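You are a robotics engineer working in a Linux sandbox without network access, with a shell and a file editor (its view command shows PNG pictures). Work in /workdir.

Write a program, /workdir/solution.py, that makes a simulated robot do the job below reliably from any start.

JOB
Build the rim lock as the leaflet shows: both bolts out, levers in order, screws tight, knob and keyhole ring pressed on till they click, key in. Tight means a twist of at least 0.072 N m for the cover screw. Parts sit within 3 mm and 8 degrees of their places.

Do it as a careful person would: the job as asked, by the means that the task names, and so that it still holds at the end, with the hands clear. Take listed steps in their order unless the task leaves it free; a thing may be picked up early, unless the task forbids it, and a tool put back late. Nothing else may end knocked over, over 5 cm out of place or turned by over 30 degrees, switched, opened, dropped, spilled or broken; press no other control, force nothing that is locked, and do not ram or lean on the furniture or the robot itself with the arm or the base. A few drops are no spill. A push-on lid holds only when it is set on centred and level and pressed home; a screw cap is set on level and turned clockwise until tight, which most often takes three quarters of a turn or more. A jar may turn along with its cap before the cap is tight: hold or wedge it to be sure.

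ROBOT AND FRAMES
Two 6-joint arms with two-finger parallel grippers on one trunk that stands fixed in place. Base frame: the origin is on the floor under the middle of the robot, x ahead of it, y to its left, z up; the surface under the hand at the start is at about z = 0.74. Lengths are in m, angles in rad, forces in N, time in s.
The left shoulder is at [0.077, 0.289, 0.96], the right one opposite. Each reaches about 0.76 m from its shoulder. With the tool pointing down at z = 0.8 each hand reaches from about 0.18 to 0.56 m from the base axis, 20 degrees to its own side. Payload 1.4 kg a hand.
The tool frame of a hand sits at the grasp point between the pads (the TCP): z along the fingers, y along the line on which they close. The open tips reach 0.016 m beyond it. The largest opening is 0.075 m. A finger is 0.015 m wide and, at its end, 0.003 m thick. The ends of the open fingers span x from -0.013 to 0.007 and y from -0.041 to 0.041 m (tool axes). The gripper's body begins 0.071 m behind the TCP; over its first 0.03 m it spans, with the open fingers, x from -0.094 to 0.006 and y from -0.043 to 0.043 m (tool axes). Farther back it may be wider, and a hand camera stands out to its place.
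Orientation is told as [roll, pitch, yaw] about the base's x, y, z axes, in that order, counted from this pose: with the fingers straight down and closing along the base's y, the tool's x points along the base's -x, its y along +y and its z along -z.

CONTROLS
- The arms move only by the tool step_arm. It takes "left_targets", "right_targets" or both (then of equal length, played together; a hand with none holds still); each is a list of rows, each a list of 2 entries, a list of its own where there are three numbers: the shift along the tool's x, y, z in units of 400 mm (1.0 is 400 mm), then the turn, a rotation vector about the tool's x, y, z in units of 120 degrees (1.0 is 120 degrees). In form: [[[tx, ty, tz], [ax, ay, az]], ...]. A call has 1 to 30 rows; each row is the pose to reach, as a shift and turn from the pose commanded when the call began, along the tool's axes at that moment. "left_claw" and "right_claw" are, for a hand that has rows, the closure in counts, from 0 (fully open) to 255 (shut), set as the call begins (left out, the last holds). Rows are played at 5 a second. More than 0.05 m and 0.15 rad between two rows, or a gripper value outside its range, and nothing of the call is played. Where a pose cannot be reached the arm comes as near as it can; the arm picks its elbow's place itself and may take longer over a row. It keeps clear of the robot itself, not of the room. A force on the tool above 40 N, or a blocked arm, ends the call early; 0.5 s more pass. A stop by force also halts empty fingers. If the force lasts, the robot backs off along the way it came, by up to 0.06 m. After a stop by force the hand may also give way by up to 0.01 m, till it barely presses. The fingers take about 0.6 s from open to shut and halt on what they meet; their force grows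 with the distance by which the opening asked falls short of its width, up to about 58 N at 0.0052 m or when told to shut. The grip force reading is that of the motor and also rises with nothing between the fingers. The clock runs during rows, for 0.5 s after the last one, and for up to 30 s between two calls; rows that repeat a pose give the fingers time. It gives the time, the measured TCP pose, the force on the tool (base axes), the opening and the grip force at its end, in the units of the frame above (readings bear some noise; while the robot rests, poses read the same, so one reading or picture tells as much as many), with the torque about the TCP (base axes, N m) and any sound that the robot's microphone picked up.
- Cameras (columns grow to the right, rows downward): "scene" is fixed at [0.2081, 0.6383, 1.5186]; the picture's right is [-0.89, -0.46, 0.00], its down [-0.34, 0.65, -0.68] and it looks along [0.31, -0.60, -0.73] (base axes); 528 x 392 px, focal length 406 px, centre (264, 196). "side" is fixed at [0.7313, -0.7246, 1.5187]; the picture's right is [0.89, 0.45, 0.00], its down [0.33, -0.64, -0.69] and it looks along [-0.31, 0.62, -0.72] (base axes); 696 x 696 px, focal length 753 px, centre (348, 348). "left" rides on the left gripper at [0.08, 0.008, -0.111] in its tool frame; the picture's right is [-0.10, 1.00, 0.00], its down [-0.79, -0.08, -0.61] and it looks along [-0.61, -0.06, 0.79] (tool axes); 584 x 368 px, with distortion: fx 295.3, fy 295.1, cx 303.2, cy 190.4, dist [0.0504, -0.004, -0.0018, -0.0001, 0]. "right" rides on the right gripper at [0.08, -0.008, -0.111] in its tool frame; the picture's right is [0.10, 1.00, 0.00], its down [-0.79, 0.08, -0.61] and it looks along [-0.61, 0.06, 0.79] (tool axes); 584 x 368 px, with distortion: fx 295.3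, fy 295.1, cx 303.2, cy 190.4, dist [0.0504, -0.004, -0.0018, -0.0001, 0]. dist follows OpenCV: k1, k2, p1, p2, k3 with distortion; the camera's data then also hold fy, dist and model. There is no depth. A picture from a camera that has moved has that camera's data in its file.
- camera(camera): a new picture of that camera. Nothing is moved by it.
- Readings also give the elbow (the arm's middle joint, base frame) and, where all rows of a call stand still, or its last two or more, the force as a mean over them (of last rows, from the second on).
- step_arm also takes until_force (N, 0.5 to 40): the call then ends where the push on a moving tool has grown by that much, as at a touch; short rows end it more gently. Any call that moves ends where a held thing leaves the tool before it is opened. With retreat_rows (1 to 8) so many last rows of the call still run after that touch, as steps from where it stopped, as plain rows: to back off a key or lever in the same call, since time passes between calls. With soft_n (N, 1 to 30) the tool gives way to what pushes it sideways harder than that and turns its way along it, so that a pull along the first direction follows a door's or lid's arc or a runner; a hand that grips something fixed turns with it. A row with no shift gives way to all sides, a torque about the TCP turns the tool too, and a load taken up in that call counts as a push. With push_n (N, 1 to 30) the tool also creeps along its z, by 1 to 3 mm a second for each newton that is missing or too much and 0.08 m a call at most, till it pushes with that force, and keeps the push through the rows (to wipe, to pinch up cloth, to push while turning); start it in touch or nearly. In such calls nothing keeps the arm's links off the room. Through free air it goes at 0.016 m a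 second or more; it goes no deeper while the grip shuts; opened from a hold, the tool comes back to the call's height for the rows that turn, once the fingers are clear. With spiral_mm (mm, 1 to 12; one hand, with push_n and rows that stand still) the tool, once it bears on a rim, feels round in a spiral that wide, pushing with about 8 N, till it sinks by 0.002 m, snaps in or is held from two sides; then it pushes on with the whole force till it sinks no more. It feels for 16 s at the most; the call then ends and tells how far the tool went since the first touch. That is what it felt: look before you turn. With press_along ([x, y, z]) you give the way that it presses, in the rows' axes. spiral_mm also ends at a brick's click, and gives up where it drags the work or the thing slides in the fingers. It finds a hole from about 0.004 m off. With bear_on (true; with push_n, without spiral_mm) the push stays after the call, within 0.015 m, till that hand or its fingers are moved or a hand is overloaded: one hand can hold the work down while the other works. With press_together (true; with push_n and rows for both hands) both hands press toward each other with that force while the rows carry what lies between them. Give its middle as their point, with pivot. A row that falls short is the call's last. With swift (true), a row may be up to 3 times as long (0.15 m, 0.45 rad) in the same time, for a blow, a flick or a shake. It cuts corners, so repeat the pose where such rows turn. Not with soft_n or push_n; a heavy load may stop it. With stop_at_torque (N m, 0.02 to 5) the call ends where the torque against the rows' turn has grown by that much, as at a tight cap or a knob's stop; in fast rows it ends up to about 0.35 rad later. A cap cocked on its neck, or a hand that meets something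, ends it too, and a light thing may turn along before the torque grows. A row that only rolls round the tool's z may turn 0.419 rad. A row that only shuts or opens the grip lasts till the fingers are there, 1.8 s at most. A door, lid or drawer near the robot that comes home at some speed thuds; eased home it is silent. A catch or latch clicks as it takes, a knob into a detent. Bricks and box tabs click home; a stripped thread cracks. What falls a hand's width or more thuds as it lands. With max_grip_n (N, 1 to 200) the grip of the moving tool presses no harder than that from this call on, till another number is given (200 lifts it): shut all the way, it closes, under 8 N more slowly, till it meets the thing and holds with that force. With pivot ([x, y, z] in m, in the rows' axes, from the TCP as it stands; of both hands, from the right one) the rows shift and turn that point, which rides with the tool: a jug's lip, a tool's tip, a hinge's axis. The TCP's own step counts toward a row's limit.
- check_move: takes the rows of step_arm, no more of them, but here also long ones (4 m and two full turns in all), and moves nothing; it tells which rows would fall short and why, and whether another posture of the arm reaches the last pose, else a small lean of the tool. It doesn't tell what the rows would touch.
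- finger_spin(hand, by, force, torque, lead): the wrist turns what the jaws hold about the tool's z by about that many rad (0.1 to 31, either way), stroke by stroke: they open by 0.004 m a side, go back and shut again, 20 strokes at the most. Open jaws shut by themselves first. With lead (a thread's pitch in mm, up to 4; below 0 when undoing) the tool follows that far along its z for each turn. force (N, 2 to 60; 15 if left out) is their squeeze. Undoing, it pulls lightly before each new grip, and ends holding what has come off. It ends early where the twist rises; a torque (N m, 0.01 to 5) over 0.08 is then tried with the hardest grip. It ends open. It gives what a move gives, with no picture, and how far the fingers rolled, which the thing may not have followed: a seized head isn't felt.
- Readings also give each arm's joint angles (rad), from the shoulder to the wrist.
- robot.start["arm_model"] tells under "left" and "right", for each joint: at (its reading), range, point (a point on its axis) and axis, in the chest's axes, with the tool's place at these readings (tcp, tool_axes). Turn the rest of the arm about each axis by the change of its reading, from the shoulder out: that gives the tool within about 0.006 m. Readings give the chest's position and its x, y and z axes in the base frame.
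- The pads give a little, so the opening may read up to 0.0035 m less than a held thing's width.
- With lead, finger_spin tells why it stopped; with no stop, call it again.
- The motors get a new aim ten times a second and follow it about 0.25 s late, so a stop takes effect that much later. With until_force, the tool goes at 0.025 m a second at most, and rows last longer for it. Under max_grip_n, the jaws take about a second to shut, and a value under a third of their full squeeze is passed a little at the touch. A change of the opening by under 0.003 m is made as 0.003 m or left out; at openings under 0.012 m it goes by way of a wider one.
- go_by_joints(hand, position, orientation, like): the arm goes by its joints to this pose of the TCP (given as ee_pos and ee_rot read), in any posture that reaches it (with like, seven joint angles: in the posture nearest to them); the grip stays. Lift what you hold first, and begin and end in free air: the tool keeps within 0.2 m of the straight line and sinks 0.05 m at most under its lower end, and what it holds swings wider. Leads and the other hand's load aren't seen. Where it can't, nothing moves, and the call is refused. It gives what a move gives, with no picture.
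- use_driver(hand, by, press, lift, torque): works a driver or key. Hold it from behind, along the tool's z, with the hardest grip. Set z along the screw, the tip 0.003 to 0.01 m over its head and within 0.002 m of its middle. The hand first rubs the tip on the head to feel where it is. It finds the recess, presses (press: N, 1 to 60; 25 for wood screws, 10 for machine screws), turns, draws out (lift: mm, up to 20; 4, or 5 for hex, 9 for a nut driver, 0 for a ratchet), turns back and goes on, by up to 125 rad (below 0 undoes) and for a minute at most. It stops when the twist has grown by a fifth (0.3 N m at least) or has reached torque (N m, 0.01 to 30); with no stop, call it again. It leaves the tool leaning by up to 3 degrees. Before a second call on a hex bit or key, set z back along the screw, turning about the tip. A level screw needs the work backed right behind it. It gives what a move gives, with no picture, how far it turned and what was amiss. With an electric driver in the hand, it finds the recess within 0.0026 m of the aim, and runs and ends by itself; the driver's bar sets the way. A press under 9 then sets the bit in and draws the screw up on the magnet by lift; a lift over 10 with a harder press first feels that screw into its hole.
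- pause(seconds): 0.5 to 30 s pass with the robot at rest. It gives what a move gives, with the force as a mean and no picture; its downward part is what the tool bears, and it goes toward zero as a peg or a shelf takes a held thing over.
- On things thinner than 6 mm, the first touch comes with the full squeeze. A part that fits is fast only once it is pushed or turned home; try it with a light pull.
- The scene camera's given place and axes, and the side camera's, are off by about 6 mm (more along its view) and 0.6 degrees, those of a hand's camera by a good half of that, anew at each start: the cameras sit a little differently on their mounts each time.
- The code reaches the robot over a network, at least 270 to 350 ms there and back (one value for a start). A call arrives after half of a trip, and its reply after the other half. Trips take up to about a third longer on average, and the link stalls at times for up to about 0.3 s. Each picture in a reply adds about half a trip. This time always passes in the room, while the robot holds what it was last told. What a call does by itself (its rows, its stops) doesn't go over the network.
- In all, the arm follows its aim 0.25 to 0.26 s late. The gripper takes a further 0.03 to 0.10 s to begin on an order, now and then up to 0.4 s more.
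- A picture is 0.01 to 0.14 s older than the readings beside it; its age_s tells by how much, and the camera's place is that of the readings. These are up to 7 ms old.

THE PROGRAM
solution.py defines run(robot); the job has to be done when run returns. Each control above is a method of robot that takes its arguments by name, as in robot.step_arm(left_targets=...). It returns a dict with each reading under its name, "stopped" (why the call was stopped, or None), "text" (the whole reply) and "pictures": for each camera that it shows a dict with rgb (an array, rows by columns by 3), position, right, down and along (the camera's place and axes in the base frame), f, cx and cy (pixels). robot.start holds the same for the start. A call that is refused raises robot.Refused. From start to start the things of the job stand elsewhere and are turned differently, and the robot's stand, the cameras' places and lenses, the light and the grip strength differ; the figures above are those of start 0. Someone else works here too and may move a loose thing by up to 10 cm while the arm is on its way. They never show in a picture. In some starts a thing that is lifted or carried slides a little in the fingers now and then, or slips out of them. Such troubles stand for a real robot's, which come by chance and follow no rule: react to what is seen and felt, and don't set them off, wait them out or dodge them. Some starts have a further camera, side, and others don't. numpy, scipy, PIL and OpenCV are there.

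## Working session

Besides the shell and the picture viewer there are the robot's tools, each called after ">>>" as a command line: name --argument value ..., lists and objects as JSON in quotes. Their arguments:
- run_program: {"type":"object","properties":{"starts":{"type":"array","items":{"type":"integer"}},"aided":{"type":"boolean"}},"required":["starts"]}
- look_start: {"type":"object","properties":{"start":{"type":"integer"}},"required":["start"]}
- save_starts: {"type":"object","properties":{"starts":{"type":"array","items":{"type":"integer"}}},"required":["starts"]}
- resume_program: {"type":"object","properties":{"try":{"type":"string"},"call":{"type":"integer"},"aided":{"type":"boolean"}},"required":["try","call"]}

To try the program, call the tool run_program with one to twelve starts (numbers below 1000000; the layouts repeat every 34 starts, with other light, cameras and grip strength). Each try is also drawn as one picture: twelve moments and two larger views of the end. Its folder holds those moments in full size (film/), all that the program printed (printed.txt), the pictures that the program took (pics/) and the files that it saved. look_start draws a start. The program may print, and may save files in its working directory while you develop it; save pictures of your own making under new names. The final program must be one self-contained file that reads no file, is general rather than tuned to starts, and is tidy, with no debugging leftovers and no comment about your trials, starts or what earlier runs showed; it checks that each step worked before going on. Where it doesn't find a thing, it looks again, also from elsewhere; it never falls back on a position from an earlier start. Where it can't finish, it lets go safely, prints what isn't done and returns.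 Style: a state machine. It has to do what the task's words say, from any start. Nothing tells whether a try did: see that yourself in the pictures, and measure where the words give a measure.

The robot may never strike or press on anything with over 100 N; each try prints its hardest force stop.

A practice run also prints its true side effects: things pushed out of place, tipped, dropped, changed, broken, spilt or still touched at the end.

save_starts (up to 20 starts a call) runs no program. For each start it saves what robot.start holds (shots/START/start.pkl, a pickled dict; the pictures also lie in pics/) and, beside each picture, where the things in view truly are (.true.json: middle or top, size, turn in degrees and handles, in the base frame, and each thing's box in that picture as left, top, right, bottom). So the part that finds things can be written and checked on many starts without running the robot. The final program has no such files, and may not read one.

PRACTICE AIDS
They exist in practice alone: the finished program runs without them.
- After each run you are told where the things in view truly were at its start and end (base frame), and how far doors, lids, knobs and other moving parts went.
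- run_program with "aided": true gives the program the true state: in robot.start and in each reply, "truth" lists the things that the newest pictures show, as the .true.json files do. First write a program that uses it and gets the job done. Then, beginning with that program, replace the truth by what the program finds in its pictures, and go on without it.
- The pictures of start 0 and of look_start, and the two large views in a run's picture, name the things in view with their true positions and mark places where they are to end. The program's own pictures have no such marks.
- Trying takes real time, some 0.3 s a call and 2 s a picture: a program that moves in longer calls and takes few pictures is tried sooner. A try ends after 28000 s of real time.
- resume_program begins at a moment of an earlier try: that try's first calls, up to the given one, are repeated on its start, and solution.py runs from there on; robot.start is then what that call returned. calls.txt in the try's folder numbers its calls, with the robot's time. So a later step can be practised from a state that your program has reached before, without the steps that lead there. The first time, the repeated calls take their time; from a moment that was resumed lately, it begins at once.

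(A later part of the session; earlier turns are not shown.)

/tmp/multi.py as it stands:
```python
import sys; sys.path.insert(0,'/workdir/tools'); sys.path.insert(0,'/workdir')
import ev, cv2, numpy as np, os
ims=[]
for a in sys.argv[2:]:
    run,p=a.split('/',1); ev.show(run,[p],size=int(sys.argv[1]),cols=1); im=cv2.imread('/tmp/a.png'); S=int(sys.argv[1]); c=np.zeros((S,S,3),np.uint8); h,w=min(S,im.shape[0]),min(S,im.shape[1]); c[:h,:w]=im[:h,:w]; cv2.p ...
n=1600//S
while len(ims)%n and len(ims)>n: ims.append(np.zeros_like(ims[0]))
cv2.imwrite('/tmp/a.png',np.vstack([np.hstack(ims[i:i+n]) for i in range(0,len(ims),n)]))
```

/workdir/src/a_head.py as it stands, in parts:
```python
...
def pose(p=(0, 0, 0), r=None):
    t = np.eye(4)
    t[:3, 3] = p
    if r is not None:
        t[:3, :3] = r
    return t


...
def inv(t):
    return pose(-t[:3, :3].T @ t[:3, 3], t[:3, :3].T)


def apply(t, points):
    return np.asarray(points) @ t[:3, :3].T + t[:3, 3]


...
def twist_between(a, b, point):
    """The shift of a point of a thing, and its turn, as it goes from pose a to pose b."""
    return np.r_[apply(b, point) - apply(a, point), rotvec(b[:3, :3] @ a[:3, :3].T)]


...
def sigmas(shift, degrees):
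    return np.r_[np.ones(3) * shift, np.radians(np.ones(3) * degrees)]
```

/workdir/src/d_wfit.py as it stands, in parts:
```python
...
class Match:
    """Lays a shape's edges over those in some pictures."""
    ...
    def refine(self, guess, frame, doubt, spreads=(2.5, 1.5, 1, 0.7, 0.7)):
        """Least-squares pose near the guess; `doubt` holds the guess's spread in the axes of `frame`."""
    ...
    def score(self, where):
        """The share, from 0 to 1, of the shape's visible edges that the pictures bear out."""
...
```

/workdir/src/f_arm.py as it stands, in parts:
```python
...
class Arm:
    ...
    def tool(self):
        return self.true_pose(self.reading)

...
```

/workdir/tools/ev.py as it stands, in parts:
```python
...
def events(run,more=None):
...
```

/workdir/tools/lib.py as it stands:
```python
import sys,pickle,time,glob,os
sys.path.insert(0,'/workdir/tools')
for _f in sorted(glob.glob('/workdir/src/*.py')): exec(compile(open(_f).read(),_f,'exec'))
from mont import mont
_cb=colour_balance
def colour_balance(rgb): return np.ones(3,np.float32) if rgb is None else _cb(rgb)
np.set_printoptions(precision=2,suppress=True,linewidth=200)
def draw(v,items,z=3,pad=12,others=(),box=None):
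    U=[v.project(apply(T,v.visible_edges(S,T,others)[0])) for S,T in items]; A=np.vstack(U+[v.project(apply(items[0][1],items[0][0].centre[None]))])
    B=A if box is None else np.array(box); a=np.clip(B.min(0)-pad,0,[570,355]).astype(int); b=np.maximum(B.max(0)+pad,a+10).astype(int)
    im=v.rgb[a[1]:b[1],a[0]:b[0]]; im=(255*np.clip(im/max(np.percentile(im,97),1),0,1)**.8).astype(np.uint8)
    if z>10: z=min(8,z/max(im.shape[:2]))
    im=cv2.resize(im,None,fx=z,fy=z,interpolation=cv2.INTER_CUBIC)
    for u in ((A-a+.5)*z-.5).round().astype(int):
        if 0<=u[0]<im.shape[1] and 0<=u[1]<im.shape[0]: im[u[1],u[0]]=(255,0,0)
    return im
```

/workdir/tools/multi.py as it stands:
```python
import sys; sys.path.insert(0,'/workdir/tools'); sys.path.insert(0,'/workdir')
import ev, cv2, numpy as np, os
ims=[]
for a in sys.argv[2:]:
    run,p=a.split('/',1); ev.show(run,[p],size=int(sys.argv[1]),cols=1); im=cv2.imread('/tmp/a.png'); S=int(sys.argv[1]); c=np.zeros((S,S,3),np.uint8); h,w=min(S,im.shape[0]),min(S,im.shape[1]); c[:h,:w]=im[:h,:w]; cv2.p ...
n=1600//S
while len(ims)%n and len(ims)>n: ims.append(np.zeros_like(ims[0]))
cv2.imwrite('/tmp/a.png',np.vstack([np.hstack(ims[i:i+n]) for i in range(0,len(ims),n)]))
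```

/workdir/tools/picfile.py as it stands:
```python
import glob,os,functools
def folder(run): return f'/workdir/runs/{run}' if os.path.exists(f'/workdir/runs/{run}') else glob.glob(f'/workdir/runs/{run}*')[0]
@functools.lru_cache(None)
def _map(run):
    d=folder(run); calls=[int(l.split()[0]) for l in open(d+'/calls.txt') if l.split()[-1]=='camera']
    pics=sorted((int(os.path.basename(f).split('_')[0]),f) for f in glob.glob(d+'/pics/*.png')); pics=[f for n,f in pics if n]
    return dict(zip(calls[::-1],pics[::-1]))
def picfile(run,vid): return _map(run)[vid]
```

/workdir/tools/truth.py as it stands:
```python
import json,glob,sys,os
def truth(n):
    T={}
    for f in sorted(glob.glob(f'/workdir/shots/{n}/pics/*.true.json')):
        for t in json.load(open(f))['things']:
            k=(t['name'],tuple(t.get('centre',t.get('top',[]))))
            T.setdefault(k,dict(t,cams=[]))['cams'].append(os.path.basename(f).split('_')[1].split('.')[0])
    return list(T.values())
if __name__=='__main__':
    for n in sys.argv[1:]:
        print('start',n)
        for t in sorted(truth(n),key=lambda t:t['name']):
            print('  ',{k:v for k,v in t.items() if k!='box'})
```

View /tmp/a.png

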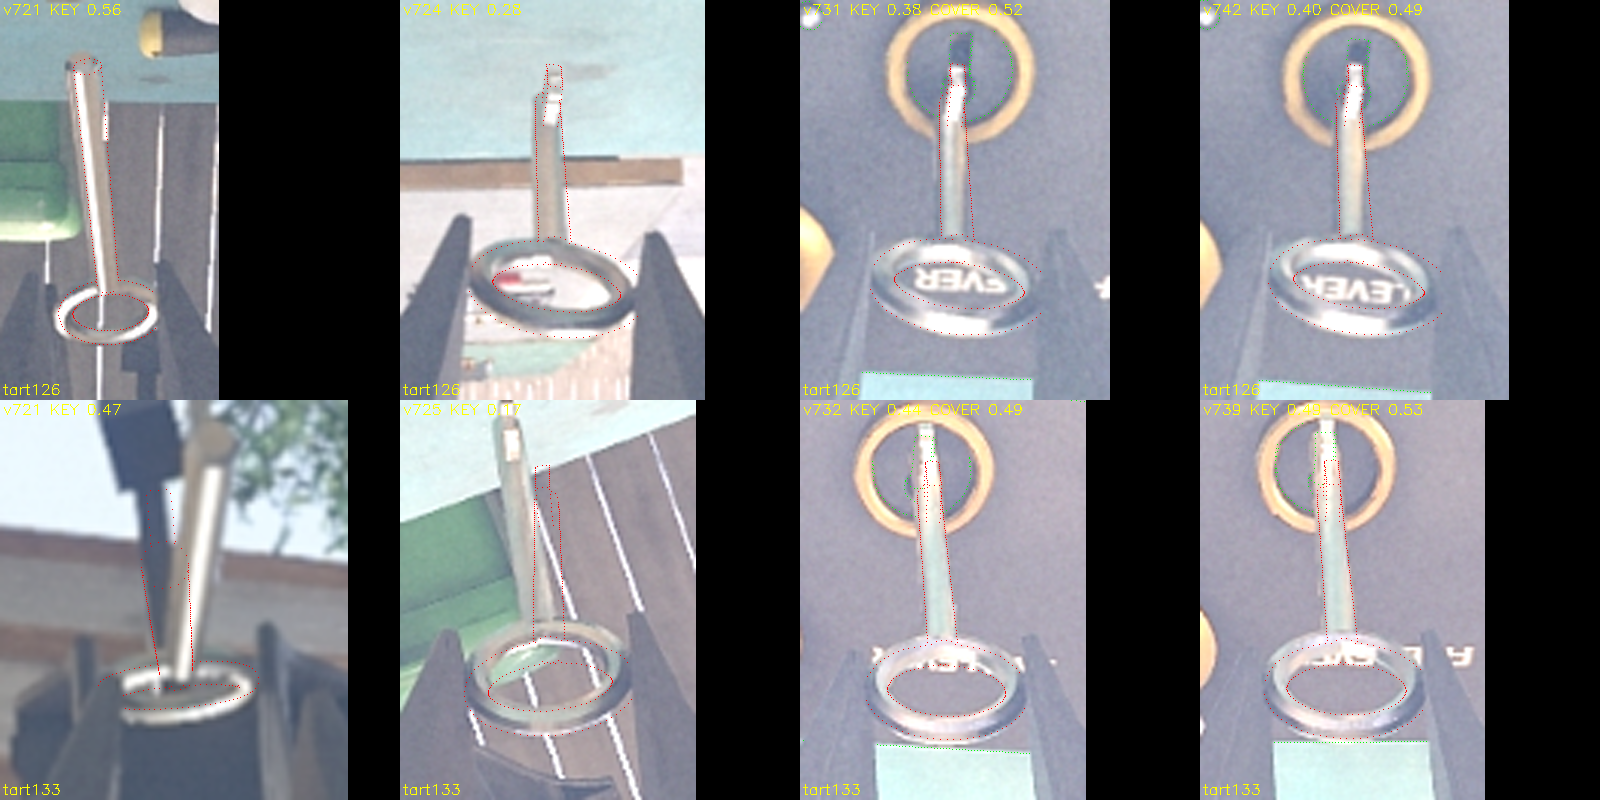

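```bash
cd /workdir && for r in runs/04[456]_start*; do awk -v r=$(basename $r) '/== hand_over key/{f=1} f&&/opening .* 0.0 ->/{w=$7; side=$4} f&&/FEEL key/{print r, side, w, $5, $10; if($5=="True")f=0}' $r/log.txt | uniq -w 30; done; python3 - <<'EOF'
import re
s=open('/workdir/src/d_view.py').read(); print(s)
EOF
```

```text
044_start119 right 3.8 False 8.9][0.6
044_start119 right 3.8 False 11.2][0.1
044_start131 right 5.2 False 19.4][0.4
044_start131 left 4.1 True 1.5][-0.1
045_start131 right 4.8 False 22.7][0.3
045_start131 left 5.2 True -2.8][0.1
046_start119 right 3.8 False 3.3][0.4
046_start119 right 3.8 True 2.9][-0.1
046_start123 right 5.1 True -0.1][0.2
046_start126 right 28.1 False 6.0][0.3
046_start126 left 4.3 True -0.5][-0.0
046_start130 right 5.0 True -1.3][0.0
046_start132 right 3.8 True 0.1][0.0
046_start133 left 28.5 False 26.4][-0.2
046_start133 right 28.3 True 0.5][0.1
# ---------------------------------------------------------------- pictures and edge fitting

def sample(image, uv):
    """Bilinear samples of an image at an array of pixel positions."""
    count = uv[..., 0].size
    grid = np.zeros((count // 1024 + 1, 1024, 2), np.float32)
    grid.reshape(-1, 2)[:count] = uv.reshape(-1, 2)
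    values = cv2.remap(image, grid, None, cv2.INTER_LINEAR, borderMode=cv2.BORDER_REPLICATE)
    return values.reshape(-1, *image.shape[2:])[:count].reshape(uv.shape[:-1] + image.shape[2:])


def colour_balance(rgb):
    """Gains that undo a camera's colour cast, judged by the greenest part of a picture, which is the table."""
    pixels = cv2.blur(rgb, (5, 5)).reshape(-1, 3) + 8.0
    green = pixels[:, 1] / pixels[:, 0]
    table = np.median(pixels[green > np.percentile(green, 75)], axis=0)
    return np.float32(TABLE_COLOUR * table[1] / table)


class View:
    """One picture of a hand camera, with the camera's pose and the hand's own shapes in its frame."""
    COLOURS = np.array([[0.3, 0.55, 0.15], [0.6, -0.6, 0.0], [0.4, 0.4, -0.8]], np.float32)

    def __init__(self, picture, camera=None):
        self.picture, self.rgb = picture, picture["rgb"]
        self.focal = np.array([picture["f"], picture["fy"]])
        self.middle = np.array([picture["cx"], picture["cy"]]) - 0.5
        self.distortion = np.array(picture["dist"])
        self.camera, self.balance = camera, 1.0
        self.hand = []
        self.materials = None
        self.scene = {}

    @property
    def eye(self):
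        return self.camera[:3, 3]

    def project(self, points):
        """Pixel positions; points out of sight land far outside the picture."""
        local = (points - self.eye) @ self.camera[:3, :3]
        xy = local[..., :2] / np.maximum(local[..., 2:], 1e-3)
        xy = np.clip(xy, -2, 2)
        x, y = xy[..., 0], xy[..., 1]
        k1, k2, p1, p2 = self.distortion[:4]
        r = x * x + y * y
        skew = np.stack([2 * p1 * x * y + p2 * (r + 2 * x * x), p1 * (r + 2 * y * y) + 2 * p2 * x * y], -1)
        return (xy * (1 + k1 * r + k2 * r * r)[..., None] + skew) * self.focal + self.middle

    def ground(self, height):
        """The point of a level plane that each pixel shows."""
        uv = np.dstack(np.meshgrid(*map(np.arange, self.rgb.shape[1::-1])))
        xy = cv2.undistortPoints(((uv - self.middle) / self.focal).reshape(-1, 1, 2), np.eye(3), self.distortion)
        rays = np.dstack([xy.reshape(uv.shape), np.ones(uv.shape[:2])]) @ self.camera[:3, :3].T
        return self.eye + rays * (height - self.eye[2]) / np.minimum(rays[..., 2:], -0.05)

    def keep(self, things):
        """Makes it a picture to compare later ones with, by noting where the things now are."""
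        self.scene = {thing: thing.where for thing in things}
        return self

    def shows(self, uv, margin=3):
        return ((uv > margin) & (uv < np.array(self.rgb.shape[1::-1]) - 1 - margin)).all(-1)

    def tints(self, blur):
        """Log of brightness, of green over red and of blue over green at each pixel."""
        rgb = (cv2.GaussianBlur(np.float32(self.rgb), (0, 0), blur) + 8) * self.balance
        r, g, b = np.moveaxis(np.log(np.minimum(rgb, 255 * np.min(self.balance))), -1, 0)
        return np.dstack([(r + g + b) / 3, g - r, b - g])

    def slopes(self, cue, coarse):
        """Gradients as a tensor per pixel, scaled so that the picture's grain is about 1.

        The cue "shade" takes brightness and colour, "tint" only the table's green, which
        passes over the highlights on steel.
        """
        if coarse:
            tensor = self.slopes(cue, False)
            return cv2.GaussianBlur(tensor / (1 + (tensor[..., :1] + tensor[..., 2:]) / 30), (0, 0), 1.0)
        if cue == "shade":
            image = cv2.GaussianBlur(self.rgb.astype(np.float32), (0, 0), 0.7) @ self.COLOURS.T
            least = 0.004 * cv2.GaussianBlur(image[..., 0], (0, 0), 4)[..., None] + 0.1
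        else:
            image, least = self.tints(0.9)[..., 1:] * np.float32([1, 0]), 0.002
        gx, gy = (cv2.Scharr(image, cv2.CV_32F, *d) / 32 for d in ((1, 0), (0, 1)))
        scale = np.hypot(1.5 * np.median(np.abs(gx[:150:2, ::2]), axis=(0, 1)), least).astype(np.float32) * 1.7
        gx, gy = gx / scale, gy / scale
        return np.dstack([np.einsum("ijk,ijk->ij", a, b) for a, b in ((gx, gx), (gx, gy), (gy, gy))])

    def contrast(self, uv, normals, cue, coarse=False):
        """Strength of the edge that runs across each normal, less that of one along it."""
        xx, xy, yy = np.moveaxis(sample(self.slopes(cue, coarse), uv), -1, 0)
        u, v = np.moveaxis(normals.astype(np.float32), -1, 0)
        across = np.maximum(xx * (u * u) + xy * (2 * u * v) + yy * (v * v), 0)
        return np.maximum(np.sqrt(across) - np.sqrt(np.maximum(xx + yy - across, 0)), 0)

    def hand_shapes(self):
        return [(shape, self.camera @ where) for shape, where in self.hand]

    def sees(self, points, things=()):
        """Tells which points lie in the picture, hidden neither by the hand nor by the things."""
        seen = self.shows(self.project(points))
        for shape, where in [*self.hand_shapes(), *things]:
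            back = inv(where)
            seen[seen] = ~shape.hides(apply(back, points[seen]), apply(back, self.eye))
        return seen

    def visible_edges(self, shape, where, others=(), most=10000):
        """Points and tangents, in the shape's frame, of its edges that this picture shows."""
        rows = shape.edges(apply(inv(where), self.eye))
        rows = rows[::len(rows) // most + 1]
        probes = apply(where, rows[:, :3] + 0.5 * rows[:, 6:])
        rows = rows[self.sees(probes, [(shape, where), *others]) & (probes[:, 2] > TABLE - 3)]
        return rows[:, :3], rows[:, 3:6]

    def outline(self, points, tangents):
        """Pixel positions, unit normals and lengths in pixels of edge pieces."""
        uv = self.project(points)
        along = self.project(points + tangents) - uv
        return uv, unit(along[..., ::-1] * (1, -1)), np.linalg.norm(along, axis=-1)

    def edge_offsets(self, uv, normals, spread, cue):
        """How far along each normal the picture's nearest edge lies, and how far to trust it."""
        steps = np.arange(-np.ceil(2.5 * spread + 1), np.ceil(2.5 * spread + 1) + 0.1, 0.5)
        across = normals[:, None]
        line, along = uv[:, None] + across * steps[:, None], across[..., ::-1] * (1, -1)
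        profile = sum(self.contrast(line + s * along, across, cue) for s in (-1, 0, 1)) / 3
        before, here, after = profile[:, :-4], profile[:, 2:-2], profile[:, 4:]
        peak = (here >= profile[:, 1:-3]) & (here > profile[:, 3:-1]) & (here > np.maximum(before, after))
        offsets = steps[2:-2] + 0.5 * (after - before) / np.maximum(2 * here - before - after, 1e-6)
        votes = peak * np.sqrt(here) * here ** 2 / (here ** 2 + 6) * np.exp(-0.5 * (offsets / spread) ** 2)
        return (votes * np.where(peak, offsets, 0)).sum(1) / (votes.sum(1) + 1e-9), votes.sum(1) / (votes.sum(1) + 0.7)
```

```bash
cd /workdir && cat > tools/inhand.py <<'EOF'
"""inhand.py SHAPE RUN…: in-hand fits vs a much freer fit"""
import sys; sys.path.insert(0,'/workdir/tools'); sys.path.insert(0,'/workdir')
from ev import *
def cases(name,runs):
    for run in runs:
        run=os.path.basename(run); V,F=events(run)
        for f in F:
            v=f.views[0]
            if f.name==name and len(f.views)==1 and v.opening<33 and np.linalg.norm(apply(inv(v.tool)@f.found,f.shape.skin)-10*Z,axis=1).min()<9 and any(g.name in('COVER','CASE') and g.views[0] is v for g in F): yield run,f,v
if __name__=='__main__':
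  for run,f,v in cases(sys.argv[1],sys.argv[2:]):
    m=Match([v],f.shape,f.others); frame=v.tool@pose(10*Z); out=[]
    for doubt in (sigmas(2,3),sigmas(5,8)):
        w=f.found
        for k in range(3): w=m.refine(w,frame,doubt,(2.5,1.5,1,.7,.7))
        t=twist_between(f.found,w,(0,0,0)); out.append('%.2f tip %s rot %s'%(m.score(w),np.round(t[:3],1),np.round(np.degrees(t[3:]@v.tool[:3,:3]),0)))
    print(run[-7:],v.vid,'w%.0f'%v.opening,'%.2f'%m.score(f.found),'|',' | '.join(out))
EOF
export OMP_NUM_THREADS=1; python3 tools/inhand.py KEY runs/046_start1{19,23,26,30,32,33} | cut -c1-170
```

```text
(no output)
```

```bash
cd /workdir && sed -i 's/g.views\[0\] is v for/g.views[0].vid==v.vid for/' tools/inhand.py; export OMP_NUM_THREADS=1; python3 tools/inhand.py KEY runs/046_start1{19,23,26,30,32,33} | cut -c1-170
```

```text
tart119 588 w4 0.40 | 0.42 tip [-0.6 -1.6 -3.4] rot [ 1. -1. -1.] | 0.41 tip [-0.1 -1.5 -2. ] rot [-3. -2. -1.]
tart119 591 w4 0.36 | 0.35 tip [ 0.7 -1.5 -0.9] rot [-2. -1.  6.] | 0.24 tip [ 0.8 -2.2 -2.2] rot [-3.  3. 14.]
tart119 602 w4 0.34 | 0.33 tip [-2.3  0.9  1.6] rot [1. 1. 5.] | 0.38 tip [-0.3 -3.7 -6.5] rot [-3. -2.  0.]
tart119 613 w4 0.37 | 0.37 tip [ 0.1 -0.2 -0.2] rot [-0.  0.  1.] | 0.35 tip [ 0.4 -2.5 -3. ] rot [-1. -2.  3.]
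tart123 648 w5 0.39 | 0.40 tip [ 0.  -0.8 -0.2] rot [-0. -3. -0.] | 0.41 tip [-0.1  0.2  2. ] rot [-0. -3. -0.]
tart123 651 w5 0.35 | 0.37 tip [-1.6 -2.5 -1.4] rot [1. 2. 3.] | 0.45 tip [ -0.4  -9.4 -16. ] rot [1. 7. 5.]
tart126 728 w28 0.37 | 0.38 tip [10.4  0.6 -2.7] rot [-0. -6. -2.] | 0.40 tip [ 12.4   1.4 -16.9] rot [-1.  1. -0.]
tart126 731 w28 0.38 | 0.41 tip [ 3.2  0.3 -7.6] rot [-0.  2. -2.] | 0.47 tip [  7.5   1.1 -22.9] rot [-1.  7. -5.]
tart126 742 w28 0.40 | 0.43 tip [ 0.6  0.2 -3.1] rot [-1.  1.  1.] | 0.50 tip [  6.    0.7 -23.2] rot [1. 8. 0.]
tart126 752 w28 0.40 | 0.44 tip [ 0.9  0.3 -2.7] rot [-1.  1.  1.] | 0.47 tip [  5.8   1.5 -20. ] rot [-0.  6. -3.]
tart126 762 w28 0.42 | 0.43 tip [ 1.8  0.7 -3.9] rot [-2.  1. -1.] | 0.47 tip [  6.3   1.4 -22.1] rot [-0.  7. -2.]
tart126 834 w4 0.39 | 0.40 tip [ 0.2 -1.4 -1.2] rot [ 0. -5.  3.] | 0.40 tip [1.  4.1 2.3] rot [0. 4. 6.]
tart126 837 w4 0.43 | 0.43 tip [1.  1.7 2.7] rot [-0.  4.  6.] | 0.41 tip [1.  0.6 0.9] rot [-1.  5.  5.]
tart130 872 w5 0.63 | 0.64 tip [ 0.1 -2.8  3.7] rot [-0. -2. -1.] | 0.64 tip [ 0.2 -5.9  7.9] rot [-1. -4. -1.]
tart130 875 w5 0.63 | 0.63 tip [ 0.2 -1.3  2.5] rot [-0. -3. -1.] | 0.61 tip [ 0.3 -3.6  5.8] rot [-1. -6. -1.]
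tart132 810 w4 0.58 | 0.57 tip [-0.   0.6  1. ] rot [-0. -5. -0.] | 0.56 tip [ 0.1 -2.6  5.5] rot [-1. -7. -1.]
tart132 813 w4 0.52 | 0.52 tip [-0.   0.3  0.6] rot [-0. -4.  0.] | 0.50 tip [ 0.2 -3.1  5.3] rot [-0. -6. -0.]
tart133 729 w28 0.45 | 0.54 tip [-4.6 -0.4  0.6] rot [ 0.  4. -5.] | 0.54 tip [-5.1 -0.4  1.1] rot [ 0.  4. -5.]
tart133 732 w28 0.44 | 0.46 tip [ 4.5  1.1 -3.6] rot [-0. -1. -4.] | 0.47 tip [ 6.   1.4 -9.5] rot [-0.  2. -3.]
tart133 739 w28 0.49 | 0.49 tip [ 0.3 -0.  -0.2] rot [ 0.  0. -1.] | 0.49 tip [ 1.7  0.3 -4.8] rot [-0.  2. -1.]
tart133 746 w28 0.50 | 0.49 tip [ 3.5  0.5 -1.6] rot [ 0. -1. -1.] | 0.50 tip [ 3.9  0.5 -7.4] rot [ 0.  2. -1.]
tart133 753 w28 0.50 | 0.51 tip [ 1.1  0.4 -2.8] rot [-0.  1. -1.] | 0.52 tip [ 1.6  0.4 -6.7] rot [-0.  3. -1.]
tart133 818 w28 0.55 | 0.58 tip [ 1.9  0.1 -0.4] rot [ 0. -0.  0.] | 0.58 tip [ 1.9  0.1 -0.5] rot [ 0. -0.  0.]
tart133 821 w28 0.54 | 0.56 tip [ 0.7  0.3 -1.5] rot [-0.  2. -1.] | 0.55 tip [ 0.7  0.3 -1.7] rot [-1.  2. -1.]
```

```bash
cd /workdir && export OMP_NUM_THREADS=1; awk '$1>=680 && $1<=790' runs/046_start125/log.txt | cut -c1-190 | grep -v "COVER\|travel" | head -70
```

```text
 680 1679.7    suspects [348.0 130.0] [564.0 -196.0] last [684.4 310.7 742.8]
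 680 1679.7    EXAMINE [348.0 130.0 752.0]
 686 1690.0    CONVINCING key score 0.21 agreement -0.04
 686 1690.0    fits 0.13 0.12 0.11 0.11 0.16 0.11 0.16 0.09 0.21 0.07 0.08 0.06 0.06 views [664, 667, 670, 674, 677, 680, 683, 686] -> False False
 686 1690.0    EXAMINE [564.0 -196.0 752.0]
 694 1714.0    CONVINCING key score 0.31 agreement 0.88
 694 1714.0    fits 0.30 0.27 0.31 0.30 0.29 0.30 0.29 0.31 0.31 0.14 0.17 0.14 0.18 views [670, 674, 677, 680, 683, 686, 690, 694] -> True ('[571.0 -189.2 753.9]', 'tumbled', 'up', array([-
 694 1714.0 == choose key (real 2224 s, cpu 173 s, 451 MB)
 694 1714.0    plan right cost 9.2 width 6 at [571.0 -189.2 753.9] tilt 45° handover
 694 1714.0 == pick key (real 2225 s, cpu 173 s, 451 MB)
 695 1719.9     opening right 21.5 -> 21.0 tool went [-0.5 0.7 0.9]
 699 1730.6    track v[699] KEY score 0.28 moved [0.3 -1.3 0.5][5.5 -3.6 -1.5]
 700 1733.8       ease  [-0.5 0.4 -0.9][0.0 0.2 0.0]
 702 1735.1    track v[702] KEY score 0.28 moved [0.2 0.7 -0.7][7.0 -0.8 0.9]
 703 1739.0       ease onward [2.6 0.3 5.0][0.1 -0.5 -0.1]
 704 1742.2       ease onward [5.7 -0.2 6.3][0.2 -1.2 -0.1]
 705 1745.5       ease onward [4.6 1.0 6.3][0.1 -1.2 -0.2]
 706 1748.7       ease onward [5.0 0.1 6.1][0.1 -1.3 -0.1]
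 707 1751.9       ease onward [1.4 -0.4 2.2][-0.0 -0.4 0.1]
 707 1751.9     landed in 5 [-0.1 -0.7 0.7][-0.0 -0.4 0.1] ()
 708 1755.1     opening right 0.0 -> 0.2 tool went [1.8 0.4 1.4]
 709 1756.7     opening right 0.0 -> 0.2 tool went [0.1 0.0 -0.0]
 709 1756.7 SETBACK pick key Setback('the fingers missed the key')
 709 1756.7 == recover key (real 2254 s, cpu 173 s, 451 MB)
 711 1759.3     opening right 4.2 -> 4.4 tool went [-0.3 -0.3 -0.3]
 712 1760.8 == find key (real 2257 s, cpu 173 s, 451 MB)
 713 1762.9     opening right 75.0 -> 74.8 tool went [-0.8 -0.2 -0.7]
 725 1800.2    suspects [564.0 -186.1] last [571.5 -189.8 753.7]
 725 1800.2    EXAMINE [564.0 -186.1 752.0]
 731 1810.2    CONVINCING key score 0.30 agreement 0.90
 731 1810.2    fits 0.35 0.28 0.19 0.29 0.30 0.30 0.30 0.32 0.30 0.21 0.15 0.12 0.12 views [717, 720, 725, 728, 731] -> True ('[562.4 -177.3 754.2]', 'tumbled', 'up', array([-1.  ,  0.07, -0
 731 1810.2 == choose key (real 2296 s, cpu 178 s, 451 MB)
 731 1810.2    plan right cost 9.8 width 6 at [562.4 -177.3 754.2] tilt 15° handover
 731 1810.2 == pick key (real 2297 s, cpu 178 s, 451 MB)
 732 1816.2     opening right 21.5 -> 21.0 tool went [0.1 0.1 -0.1]
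 735 1821.6    track v[735] KEY score 0.34 moved [1.3 -0.6 -0.7][0.5 -1.4 -0.1]
 736 1824.9       ease  [-1.5 0.1 0.4][0.1 0.2 -0.1]
 738 1826.2    track v[738] KEY score 0.32 moved [1.2 -0.4 -1.0][0.3 -2.2 -0.1]
 739 1829.9       ease onward [2.4 0.9 1.9][0.1 -0.5 -0.1]
 740 1833.1       ease onward [2.0 0.5 3.8][-0.1 -0.5 0.0]
 741 1836.3       ease onward [2.1 1.1 2.7][0.0 -0.5 0.1]
 742 1839.5       ease onward [1.0 0.8 1.8][0.2 -0.2 -0.0]
 742 1839.5     landed in 4 [-0.5 0.1 0.3][0.2 -0.2 -0.0] ()
 743 1842.6     opening right 0.0 -> 12.4 tool went [0.7 -0.3 -2.2]
 744 1844.2     opening right 0.0 -> 11.1 tool went [0.2 0.1 0.2]
 744 1844.2 SETBACK pick key Setback('the fingers missed the key')
 744 1844.2 == recover key (real 2322 s, cpu 178 s, 451 MB)
 746 1846.8     opening right 15.1 -> 15.1 tool went [0.1 -0.3 -0.2]
 747 1848.4 == find key (real 2325 s, cpu 178 s, 451 MB)
 748 1850.4     opening right 75.0 -> 74.7 tool went [-0.9 -0.2 0.1]
 759 1885.7    suspects [566.0 -188.6] [792.0 9.4] last [564.9 -178.4 752.4]
 759 1885.7    EXAMINE [566.0 -188.6 752.0]
 765 1895.9    CONVINCING key score 0.32 agreement 0.92
 765 1895.9    fits 0.31 0.30 0.32 0.30 0.34 0.18 0.30 0.33 0.31 0.22 0.13 0.09 0.22 views [751, 754, 759, 762, 765] -> True ('[566.0 -180.8 749.0]', 'tumbled', 'up', array([ 0.98, -0.12,  0
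 765 1895.9 == choose key (real 2364 s, cpu 183 s, 451 MB)
 765 1895.9    plan right cost 10.5 width 6 at [566.0 -180.8 749.0] tilt 10° handover
 765 1895.9 == pick key (real 2365 s, cpu 183 s, 451 MB)
 766 1901.8     opening right 21.5 -> 21.0 tool went [-0.2 0.2 -1.9]
 769 1907.5    track v[769] KEY score 0.34 moved [-0.5 -0.5 -0.2][0.3 0.4 -2.0]
 770 1910.9       ease  [-0.9 0.1 -0.1][0.1 -0.1 -0.1]
 772 1912.2    track v[772] KEY score 0.34 moved [1.0 -0.9 -0.1][-1.2 1.2 -0.3]
 773 1915.9       ease onward [1.5 0.6 2.1][0.2 -0.4 -0.1]
 774 1919.1       ease onward [1.7 0.2 2.0][-0.0 -0.3 0.1]
 775 1922.3       ease onward [0.3 0.7 2.8][0.1 -0.2 -0.0]
 776 1925.5       ease onward [2.8 0.4 3.7][0.1 -0.6 -0.1]
 777 1928.7       ease onward [1.9 1.6 3.6][0.1 -0.5 0.0]
 778 1931.9       ease onward [1.9 1.2 3.3][0.2 -0.3 -0.0]
 778 1931.9     landed in 6 [0.4 0.3 1.8][0.2 -0.3 -0.0] ()
 779 1935.0     opening right 0.0 -> 12.2 tool went [0.2 -0.7 -0.5]
 780 1936.6     opening right 0.0 -> 11.2 tool went [0.4 -1.0 2.2]
```

```bash
cd /workdir && export OMP_NUM_THREADS=1; awk '$1>=655 && $1<=681' runs/046_start125/log.txt | cut -c1-190 | grep -v "COVER\|travel" | head -30; python3 tools/truth.py 125 | head -30; rm -f /tmp/a.png; python3 tools/multi.py 520 046_start125/{699,735,772}:all 2>&1 | tail -3
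```

```text
 680 1679.7    suspects [348.0 130.0] [564.0 -196.0] last [684.4 310.7 742.8]
 680 1679.7    EXAMINE [348.0 130.0 752.0]
start 125
```

View /tmp/a.png

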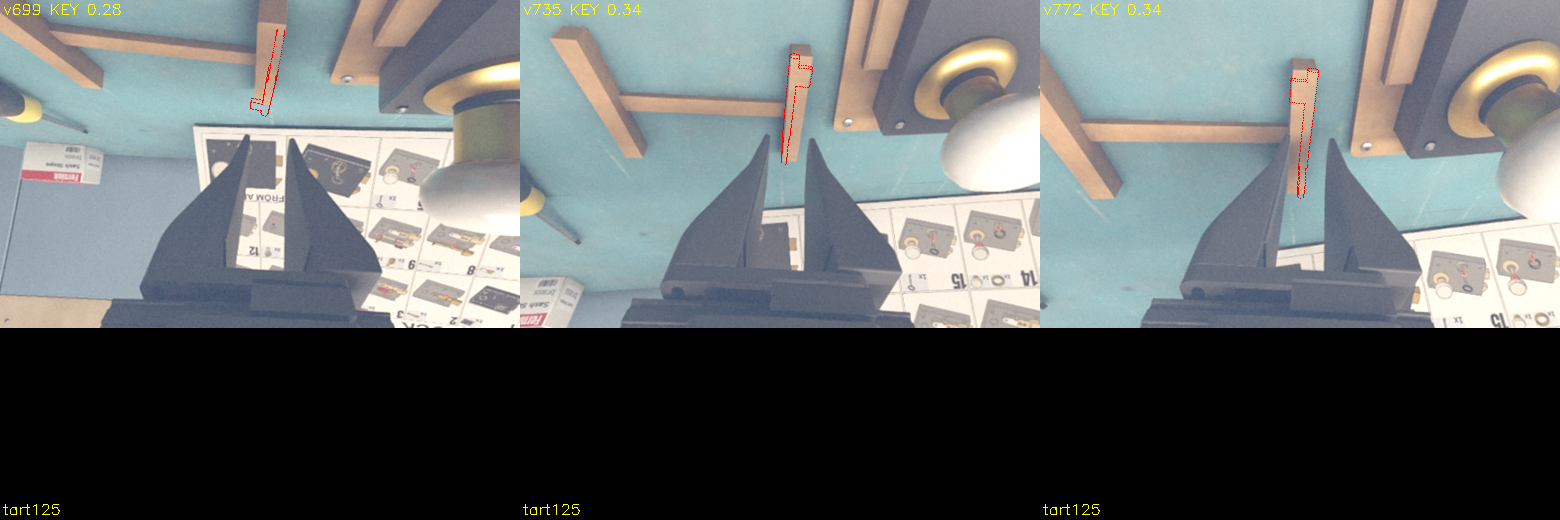

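```bash
cd /workdir && cat src/e_find.py
```

```text
# ---------------------------------------------------------------- finding things by their colours

def ramp(values, low, high):
    return np.clip((values - low) / (high - low), 0, 1)


def sharpness(sights):
    """How large the table looks along some lines of sight; 1 from 250 mm straight above."""
    return np.abs(sights[..., 2]) * 250 / (sights ** 2).sum(-1)


def silhouette(view, things, grow):
    """Marks the pixels that some things may cover."""
    mask = np.zeros(view.rgb.shape[:2], np.uint8)
    for shape, where in things:
        for corners in shape.corners:
            points = apply(where, corners)
            points = points[(points - view.eye) @ view.camera[:3, 2] > 10]
            if len(points) > 2:
                cv2.fillConvexPoly(mask, cv2.convexHull(np.rint(view.project(points)).astype(np.int32)), 1)
    return cv2.dilate(mask, np.ones((2 * grow + 1,) * 2, np.uint8)) > 0


def clarity(view, cameras, spots):
    """From 0 to 1, how well each spot on the table would show if a picture were taken from each of some poses."""
    free = np.pad(~silhouette(view, view.hand_shapes(), 14)[14:-14, 14:-14], 14).astype(np.float32)
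    return np.array([sample(free, view.project(apply(view.camera @ inv(camera), spots)))
                     * ramp(sharpness(spots - camera[:3, 3]), 0.28, 0.55).astype(np.float32) for camera in cameras])


def materials(view):
    """How much each pixel looks like each material, from 0 to 255, judged against the table near it."""
    tints = view.tints(0.8)
    light, green, blue = np.moveaxis(tints, -1, 0)
    free = ~silhouette(view, view.hand_shapes(), 4)
    teal = free & (green > 0.1) & (green < 0.45) & (blue < 0.7 * green + 0.02) & (blue > -0.15)
    usual = np.median(tints[teal], axis=0) if teal.sum() > 500 else np.array([4.9, 0.2, 0.0])
    plain = free & (np.abs(green - usual[1]) < 0.09) & (np.abs(blue - usual[2]) < 0.06)
    bright = (light > usual[0] + 0.3) & (green > -0.03) & (blue > -0.15)
    broad = cv2.morphologyEx((bright | ~free).astype(np.uint8), cv2.MORPH_OPEN, np.ones((61, 61), np.uint8)) > 0
    sunlit = free & bright & (broad | (green > 0.06))
    weights = ((plain & (light > usual[0] - 0.25)) | sunlit).astype(np.float32)[..., None]
    sums = cv2.GaussianBlur(np.dstack([tints * weights, weights]), (0, 0), 14)
    light, green, blue = np.moveaxis(tints - (sums[..., :3] + 0.01 * usual) / (sums[..., 3:] + 0.01), -1, 0)
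    warm = ramp(-green - blue, 0.22, 0.42) * ramp(-blue, 0.02, 0.1)
    dark = ramp(-light, -0.3, -0.1) * ramp(blue - green, 0.1, 0.2) * (1 - warm)
    foreign = np.maximum(ramp(-green, 0.04, 0.11), ramp(np.abs(blue), 0.1, 0.2))
    glaring = ramp(light, 0.05, 0.25) * foreign
    shares = {"free": free, "table": 1 - foreign, "any": foreign, "warm": warm, "dark": dark, "steel": foreign * (1 - warm),
              "brass": np.maximum(warm, glaring), "white": glaring * ramp(blue, -0.22, -0.12),
              "yellow": ramp(-blue, 0.3, 0.5) * ramp(-green, 0.1, 0.2), "red": ramp(blue - green, 0.5, 0.8),
              "green": ramp(green - blue, 0.25, 0.5), "blue": ramp(blue, 0.2, 0.35)}
    return {name: (share * 255).astype(np.uint8) for name, share in shares.items()}


class Chart:
    """What some pictures show of a level plane, seen from above.

    For each material named, `looks` tells from -1 to 1 how much each cell looks like it; slightly below 0 where it was not seen.
    """
    CELL = 2.0
    LOW, HIGH = np.array([150.0, -660.0]), np.array([830.0, 600.0])

    def __init__(self, views, height, known, *names):
        eyes = np.array([view.eye[:2] for view in views])
        self.low = np.maximum(self.LOW, eyes.min(0) - 420)
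        axes = [np.arange(a, b, self.CELL) for a, b in zip(self.low, np.minimum(self.HIGH, eyes.max(0) + 420))]
        self.cells = np.dstack([*np.meshgrid(*axes, indexing="ij"), np.full([len(a) for a in axes], height)])
        votes, weights = -0.0002, 0.001
        for view in views:
            view.materials = view.materials or materials(view)
            uv = view.project(self.cells).astype(np.float32)
            clear = ((view.materials["free"] > 0) & ~silhouette(view, known, 2)).astype(np.float32)
            weight = cv2.remap(clear, uv, None, cv2.INTER_LINEAR) * sharpness(self.cells - view.eye).astype(np.float32) ** 4
            shares = np.array([cv2.remap(view.materials[name], uv, None, cv2.INTER_LINEAR) for name in names])
            votes, weights = votes + weight * (shares / np.float32(127.5) - 1), weights + weight
        self.looks = votes / weights


def table_top(looks):
    """Marks the cells of a chart that lie within the table's edges, given how much each looks like the table."""
    plain, patch = (looks > 0.3).astype(np.uint8), np.ones((11, 11), np.uint8)
    plain = cv2.morphologyEx(plain, cv2.MORPH_OPEN, patch, borderValue=0)
    return plain.any() and cv2.fillConvexPoly(plain, cv2.convexHull(cv2.findNonZero(plain)), 1) > 0


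def stencils(shape, rest, yaws):
    """For each yaw, weights over the shape's footprint and over a band round it."""
    stride = 2 if shape.radius > 50 else 1
    voxels = stride * np.argwhere(shape.voxels[::stride, ::stride, ::stride])
    points = apply(rest, shape.origin + (voxels + 0.5) * shape.VOXEL)[:, :2]
    half = int(np.linalg.norm(points, axis=1).max() / Chart.CELL) + 10
    fine = np.zeros((4 * (2 * half + 1),) * 2, np.uint8)
    fine[tuple((4 * (points / Chart.CELL + half + 0.5)).astype(int).T)] = 1
    fine = cv2.morphologyEx(fine, cv2.MORPH_CLOSE, np.ones((3, 3), np.uint8))
    away = ndimage.distance_transform_edt(1 - fine) * Chart.CELL / 4
    masks = np.dstack([fine, (away > 2 + shape.radius / 60) & (away < 7 + shape.radius / 20)]).astype(np.float32)
    masks = cv2.resize(masks, None, fx=0.25, fy=0.25, interpolation=cv2.INTER_AREA)
    for yaw in yaws:
        turned = cv2.warpAffine(masks, cv2.getRotationMatrix2D((half, half), yaw, 1), masks.shape[:2])
        yield np.moveaxis(turned / turned.sum((0, 1)), -1, 0)


def likely_places(part, rest, views, known, count):
    """The places at which the colours best suit the part, as (suitability, frame on the table)."""
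    mark = part.mark or part.shape
    chart = Chart(views, TABLE + apply(rest, mark.centre)[2], known, part.colour, part.ground or part.colour)
    inside, around = chart.looks[0], chart.looks[1] * (1 if part.ground else -1)
    top = table_top(around) if part.ground == "table" else True
    if part.cue == "tint":    # it might be the end of something larger
        around = around - 4 * np.maximum(-around - 0.25, 0)
    yaws = [0.0] if part.is_round(rest) else np.arange(0, 360, np.clip(600 / mark.radius, 4, 20))
    best, headings = np.full_like(inside, -1), np.zeros_like(inside)
    for yaw, (inner, outer) in zip(yaws, stencils(mark, rest, yaws)):
        fit = (cv2.filter2D(inside, -1, inner, borderType=cv2.BORDER_CONSTANT)
               + cv2.filter2D(around, -1, outer, borderType=cv2.BORDER_CONSTANT)) / 2
        headings[fit > best], best = yaw, np.maximum(best, fit)
    best *= top
    peaks = np.argwhere((best == ndimage.maximum_filter(best, int(mark.radius / 5) + 5)) & (best > 0.22))
    peaks = sorted(map(tuple, peaks), key=lambda cell: -best[cell])[:count]
    return [(best[i, j], flat(*chart.cells[i, j, :2], TABLE, float(headings[i, j]))) for i, j in peaks]


def best_views(views, shape, where, known, count):
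    """The pictures that show most of a shape, and show it largest."""
    points = apply(where, shape.some(40))
    worth = [view.sees(points, known).mean() ** 2 * view.eye[2] / np.linalg.norm(view.eye - points.mean(0)) ** 2
             for view in views]
    return [views[k] for k in np.argsort(worth)[::-1][:count] if worth[k] > 0.3 * max(worth)]


def fit_lying(part, guess, views, known):
    """Score and pose of a part that lies about where its colours were seen."""
    shift, yaw = 4 + part.shape.radius / 30, 6 + 400 / part.shape.radius
    match = Match(views, part.shape, known, part.cue)
    frame = pose(apply(guess, part.shape.centre))
    stride = max(1.0, shift / 6)
    yaws = [0] if part.is_round(guess) else steps(yaw, min(5.0, 150 * stride / part.shape.radius))
    guess = match.search(guess, frame, steps(shift, stride), steps(shift, stride), [0], [0], [0], yaws)
    if part.rock:
        for scale in (1, 0.5):
            rock = steps(part.rock * scale, 4 * scale)
            guess = match.search(guess, frame, *[steps(6 * scale, 3 * scale)] * 2, rock, rock, rock, steps(2, 2) * scale)
    found = match.refine(guess, frame, part.looseness + sigmas((0, 0, 0.8), 0))
    return match.score(found), found


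def score_singly(part, where, views, known):
    """A part's mean score by both cues in each picture by itself, since each camera may be a little off."""
    matches = [Match([view], part.shape, known, cue) for view in views for cue in ("shade", "tint")]
    frame, doubt = pose(apply(where, part.shape.centre)), sigmas((1.5, 1.5, 0.5), (0.3, 0.3, 3))
    return np.mean([match.score(match.refine(where, frame, doubt)) for match in matches])


def search(part, rest, views, known):
    """Sightings of a part as (likelihood, pose), the best first."""
    sightings, middle = [], pose(apply(rest, (part.mark or part.shape).centre) * (1, 1, 0))
    for suitability, place in likely_places(part, rest, views, known, 6 if part.cue == "tint" else 3):
        chosen = best_views(views, part.shape, place @ rest, known, 3)
        score, found = max((fit_lying(part, place @ middle @ flat(0, 0, 0, flip) @ inv(middle) @ rest, chosen, known)
                            for flip in ((0,) if part.is_round(rest) else (0, 180))), key=lambda fit: fit[0])
        if (gaps(apply(found, part.shape.some(100)), known) < 0.5).mean() < 0.15:
            score = score_singly(part, found, chosen, known) if part.cue == "tint" and chosen else score
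            sightings.append((score * suitability, found))
    return sorted(sightings, key=lambda s: -s[0])
```

```bash
cd /workdir && export OMP_NUM_THREADS=1; awk '$1<=150' runs/046_start125/log.txt | cut -c1-170 | grep -v "travel" | tail -12; cat tools/surveyed.py | head -30; cat tools/cands2.py; cat tools/hunt.py; cat tools/snap.py
```

```text
 139  378.3    track v[139] CASE score 0.58 moved [0.4 -0.6 -0.3][-0.0 -0.0 0.1]
 139  378.3 == next_part None (real 657 s, cpu 117 s, 370 MB)
 139  378.3 == choose follower (real 657 s, cpu 117 s, 370 MB)
 139  378.3    plan right cost 1.1 width 17.8 at [403.8 -169.2 749.1] tilt 7° direct
 139  378.3 == pick follower (real 657 s, cpu 117 s, 370 MB)
 140  381.0     opening right 33.3 -> 33.3 tool went [-0.7 -0.6 -4.2]
 145  397.7    track v[145] FOLLOWER score 0.69 moved [-0.2 0.4 -0.3][-0.2 -0.1 0.7]
 146  401.0       ease  [-0.8 0.2 -0.7][0.0 0.2 0.1]
 148  402.3    track v[148] FOLLOWER score 0.63 moved [0.1 -0.2 -0.3][-0.2 -0.1 -0.1]
 149  406.0       ease onward [-1.5 0.0 -0.1][-0.2 0.1 -0.1]
 150  409.4       ease onward [0.1 0.6 -0.6][-0.0 -0.2 -0.0]
 150  409.4     landed in 2 [0.6 0.6 -0.6][-0.0 -0.2 -0.0] ()
"""surveyed.py RUN…: what the survey found, against the truth"""
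import sys; sys.path.insert(0,'/workdir/tools')
from snap import *
from truth import truth
import glob,os
TN={'deadbolt':'brass deadbolt','latch':'bevelled brass bolt','follower':'brass follower','spring':'latch spring','cover':'black lock cover','first screw':'cover screw','second screw':'cover screw','spindle':'square spindle','rose':'brass knob rose','keyhole ring':'keyhole','knob':'white china knob','key':'long bit key'}
for run in sys.argv[1:]:
    run=os.path.basename(run)
    calls=sorted(int(os.path.basename(f)[:-4]) for f in glob.glob(f'/workdir/runs/{run}/snap/*.pkl'))
    job=load_snap(run,calls[1]); B=job.bench
    T=truth(int(run.split('start')[1])%34); P={}
    for p in B.parts: P[p.name]=[np.array(t['centre'])*1000 for t in T if TN.get(p.name,p.name.replace(' lever',' lock lever')) in t['name']]
    pairs=[(P[p.name][0],p.middle) for p in B.parts if len(P[p.name])==1 and p.where is not None]
    a,b=(np.array([complex(*x[k][:2]) for x in pairs]) for k in(0,1)); ok=abs(b-a-np.median((b-a).real)-1j*np.median((b-a).imag))<15
    c=np.polyfit(a[ok],b[ok],1); f=lambda p:(lambda z:np.array([z.real,z.imag]))(np.polyval(c,complex(*p[:2])))
    print(run,calls[1],'driver',B.driver.where is not None and B.driver.middle[:2].round(),' '.join('%s:%s'%(p.name.replace(' lever','').replace(' ','_'),'None' if p.where is None else '?%s'%p.middle[:2].round() if not P[p.name] else round(min(np.linalg.norm(p.middle[:2]-f(q)) for q in P[p.name]))) for p in B.parts))
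"""cands2.py RUN…: rank of the true place among the finder's candidates (wide views / all views)"""
import sys; sys.path.insert(0,'/workdir/tools')
from finder import *
for run in sys.argv[1:]:
    try: B=load(run)
    except Exception as e: print(run,'ERR',repr(e)); continue
    P,N=truths(run,B); out=[]
    d=B.driver.where; B.driver.where=None; l=B.locate(B.driver,B.views)
    out.append('driver %.2f %s'%(l,None if B.driver.where is None else B.driver.middle[:2].round()))
    names=('key','spring','first screw','second screw'); keep={n:B.named[n].where for n in names}
    for n in names: B.named[n].where=None
    for n in names:
        p=B.named[n]; s=[]
        for views in (B.bench_views,B.views):
            S=B.sightings(p,views)
            s.append(' '.join('%.2f%s'%(l,'*' if P[n] and min(np.linalg.norm(apply(w,p.shape.centre)[:2]-q) for q in P[n])<9 else '') for l,w in S[:4]))
        B.locate(p,B.views)
        out.append('%s%s [%s | %s]'%(n,'' if P[n] else '(no truth)',*s))
    print(run,'\n   '.join(out),flush=True)
"""hunt.py RUN [k]: replays the k-th examine of a run offline"""
from ev import *
from snap import load_snap
def hunts(run):
    more=[]; events(run,more); out=[]; adds=[]
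    for e,V in more:
        if e[0]=='add': adds.append((e,V))
        else: out.append((e,[a for a in adds if a[0][2] in e[2]])); 
    if not out or adds[-1][0][6]>out[-1][0][6]:
        import re; l=[x for x in open(folder(run)+'/log.txt') if 'EXAMINE [' in x][-1]; spot=np.array(list(map(float,l.split('[')[1].split(']')[0].split()))); c=int(l.split()[0])
        f=int([x for x in open(folder(run)+'/log.txt') if '== find' in x][-1].split()[0]); mine=[a for a in adds if a[0][6]>f]
        out.append((('examine',mine[0][0][1],[a[0][2] for a in mine],spot,None,[],mine[-1][0][6]),mine))
    return out
def setup(run,e,adds):
    snaps=[int(os.path.basename(f)[:-4]) for f in glob.glob(folder(run)+'/snap/*.pkl')]; job=load_snap(os.path.basename(folder(run)),max(s for s in snaps if s<adds[0][0][6])); B=job.bench
    for t in B.things: t.where=adds[-1][0][5][t.name]
    H=Hunt(B,B.named[e[1]]); H.fresh=[]; lock=[r['vid'] for r in job.d['refs']['lock_views']]; H.lock=[]
    for (_,name,vid,bid,scene,wh,call),V in adds:
        before=bid and V[bid]
        if before: before.scene={t:scene[t.name] for t in B.things}
        v=H.add(V[vid],before or None)
        if before: H.revisited[before]=v
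        else: H.fresh.append(v)
        if bid in lock: H.lock.append(v)
    B.lock_views=[b for b in H.revisited if b.vid in lock]
    H.add=lambda v,b=None:v; B.register=lambda v:v; B.look_twice=lambda *a:H.fresh[-2:]
    H.fits=[]; fit=H.fit; H.fit=lambda *a:H.fits.append(fit(*a)) or H.fits[-1]
    conv=H.convincing; H.convincing=lambda s,a:print('  score %.2f agreement %.2f'%(s,a)) or conv(s,a)
    return B,H
def pictures(B,H,spot,size=300):
    ims=[]; p=H.part; W=p.where if p.where is not None else max(H.fits,key=lambda f:f[0])[1]
    for v in H.fresh[-2:]:
        u=v.project(spot); h=max(30,p.shape.radius*1.5*295/np.linalg.norm(v.eye-spot)); box=[u-h,u+h]
        ims.append(draw(v,[(p.shape,W)],size,0,B.others(p),box)); a=np.clip(u-h,0,[570,355]).astype(int); b=(u+h).astype(int)
        ims.append(cv2.resize(v.materials['sought'][a[1]:b[1],a[0]:b[0]],ims[-1].shape[1::-1]))
    return ims
if __name__=='__main__':
    ims=[]; labels=[]
    for arg in sys.argv[1:]:
        run,*ks=arg.split(':'); HH=hunts(run)
        for k in map(int,ks) if ks else range(len(HH)):
            e,adds=HH[k]; B,H=setup(run,e,adds); t=time.time(); r=H.examine(e[3])
            print(run,k,e[1],r,'%.1f s'%(time.time()-t),' '.join('%.2f'%s for s,_ in H.fits),r and (H.part.middle,H.part.tumbled,H.part.where[2,:3]))
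            ims+=pictures(B,H,e[3],380); labels+=['%s:%d %s'%(run,k,e[1]),'','','']
    mont(ims,4,labels=labels)
from layouts import *
def load_snap(run,call):
    d=pickle.load(open(f'/workdir/runs/{run}/snap/{call}.pkl','rb')); r=R(); r.start=d['start']; job=Job(r); b=job.bench
    for a,v in zip(b.arms,d['arms']): vars(a).update(v)
    for t in b.things: vars(t).update(d["things"].get(t.name,{}))
    if d['clutter'] is True: d['clutter']=__import__('oldclutter').upgrade(pickle.load(open(f'/workdir/runs/{run}/clutter.pkl','rb')))
    if d['clutter']: b.clutter=Clutter.__new__(Clutter); vars(b.clutter).update(d['clutter'])
    for a in b.arms:
        if b.clutter: a.ground=b
    job.d=d; return job
def why(B,p):
    P=Planner(B,p)
    for arm in B.arms:
        T=p.where@P.tools; rise=30*way_in(T); ok=np.isfinite(P.own); n0=ok.sum(); l0=arm.leeway(T); l1=arm.leeway(moved(T,rise))
        ok0=ok&(l0>2); ok&=np.isfinite(P.reach_costs(arm,T,rise)); pts=hand_at(T,P.widths+P.slacks)
        ok2=ok&((pts[...,2]-MARGIN).min(1)>TABLE-.5); ok3=ok2&(B.clutter.leaflet_gap(pts)>MARGIN).all(1)&(platform_gap(pts)>25).all(1); c=P.pick_costs(arm,p.where)
        print(' ',p.name,p.middle.round(),arm.side,'own',n0,'reach',ok0.sum(),ok.sum(),'table',ok2.sum(),'leaflet',ok3.sum(),'free',np.isfinite(c).sum(),'home',np.isfinite(P.home[arm]).sum(),'best leeway %.1f'%np.where(np.isfinite(P.own),l0,-9).max())
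```

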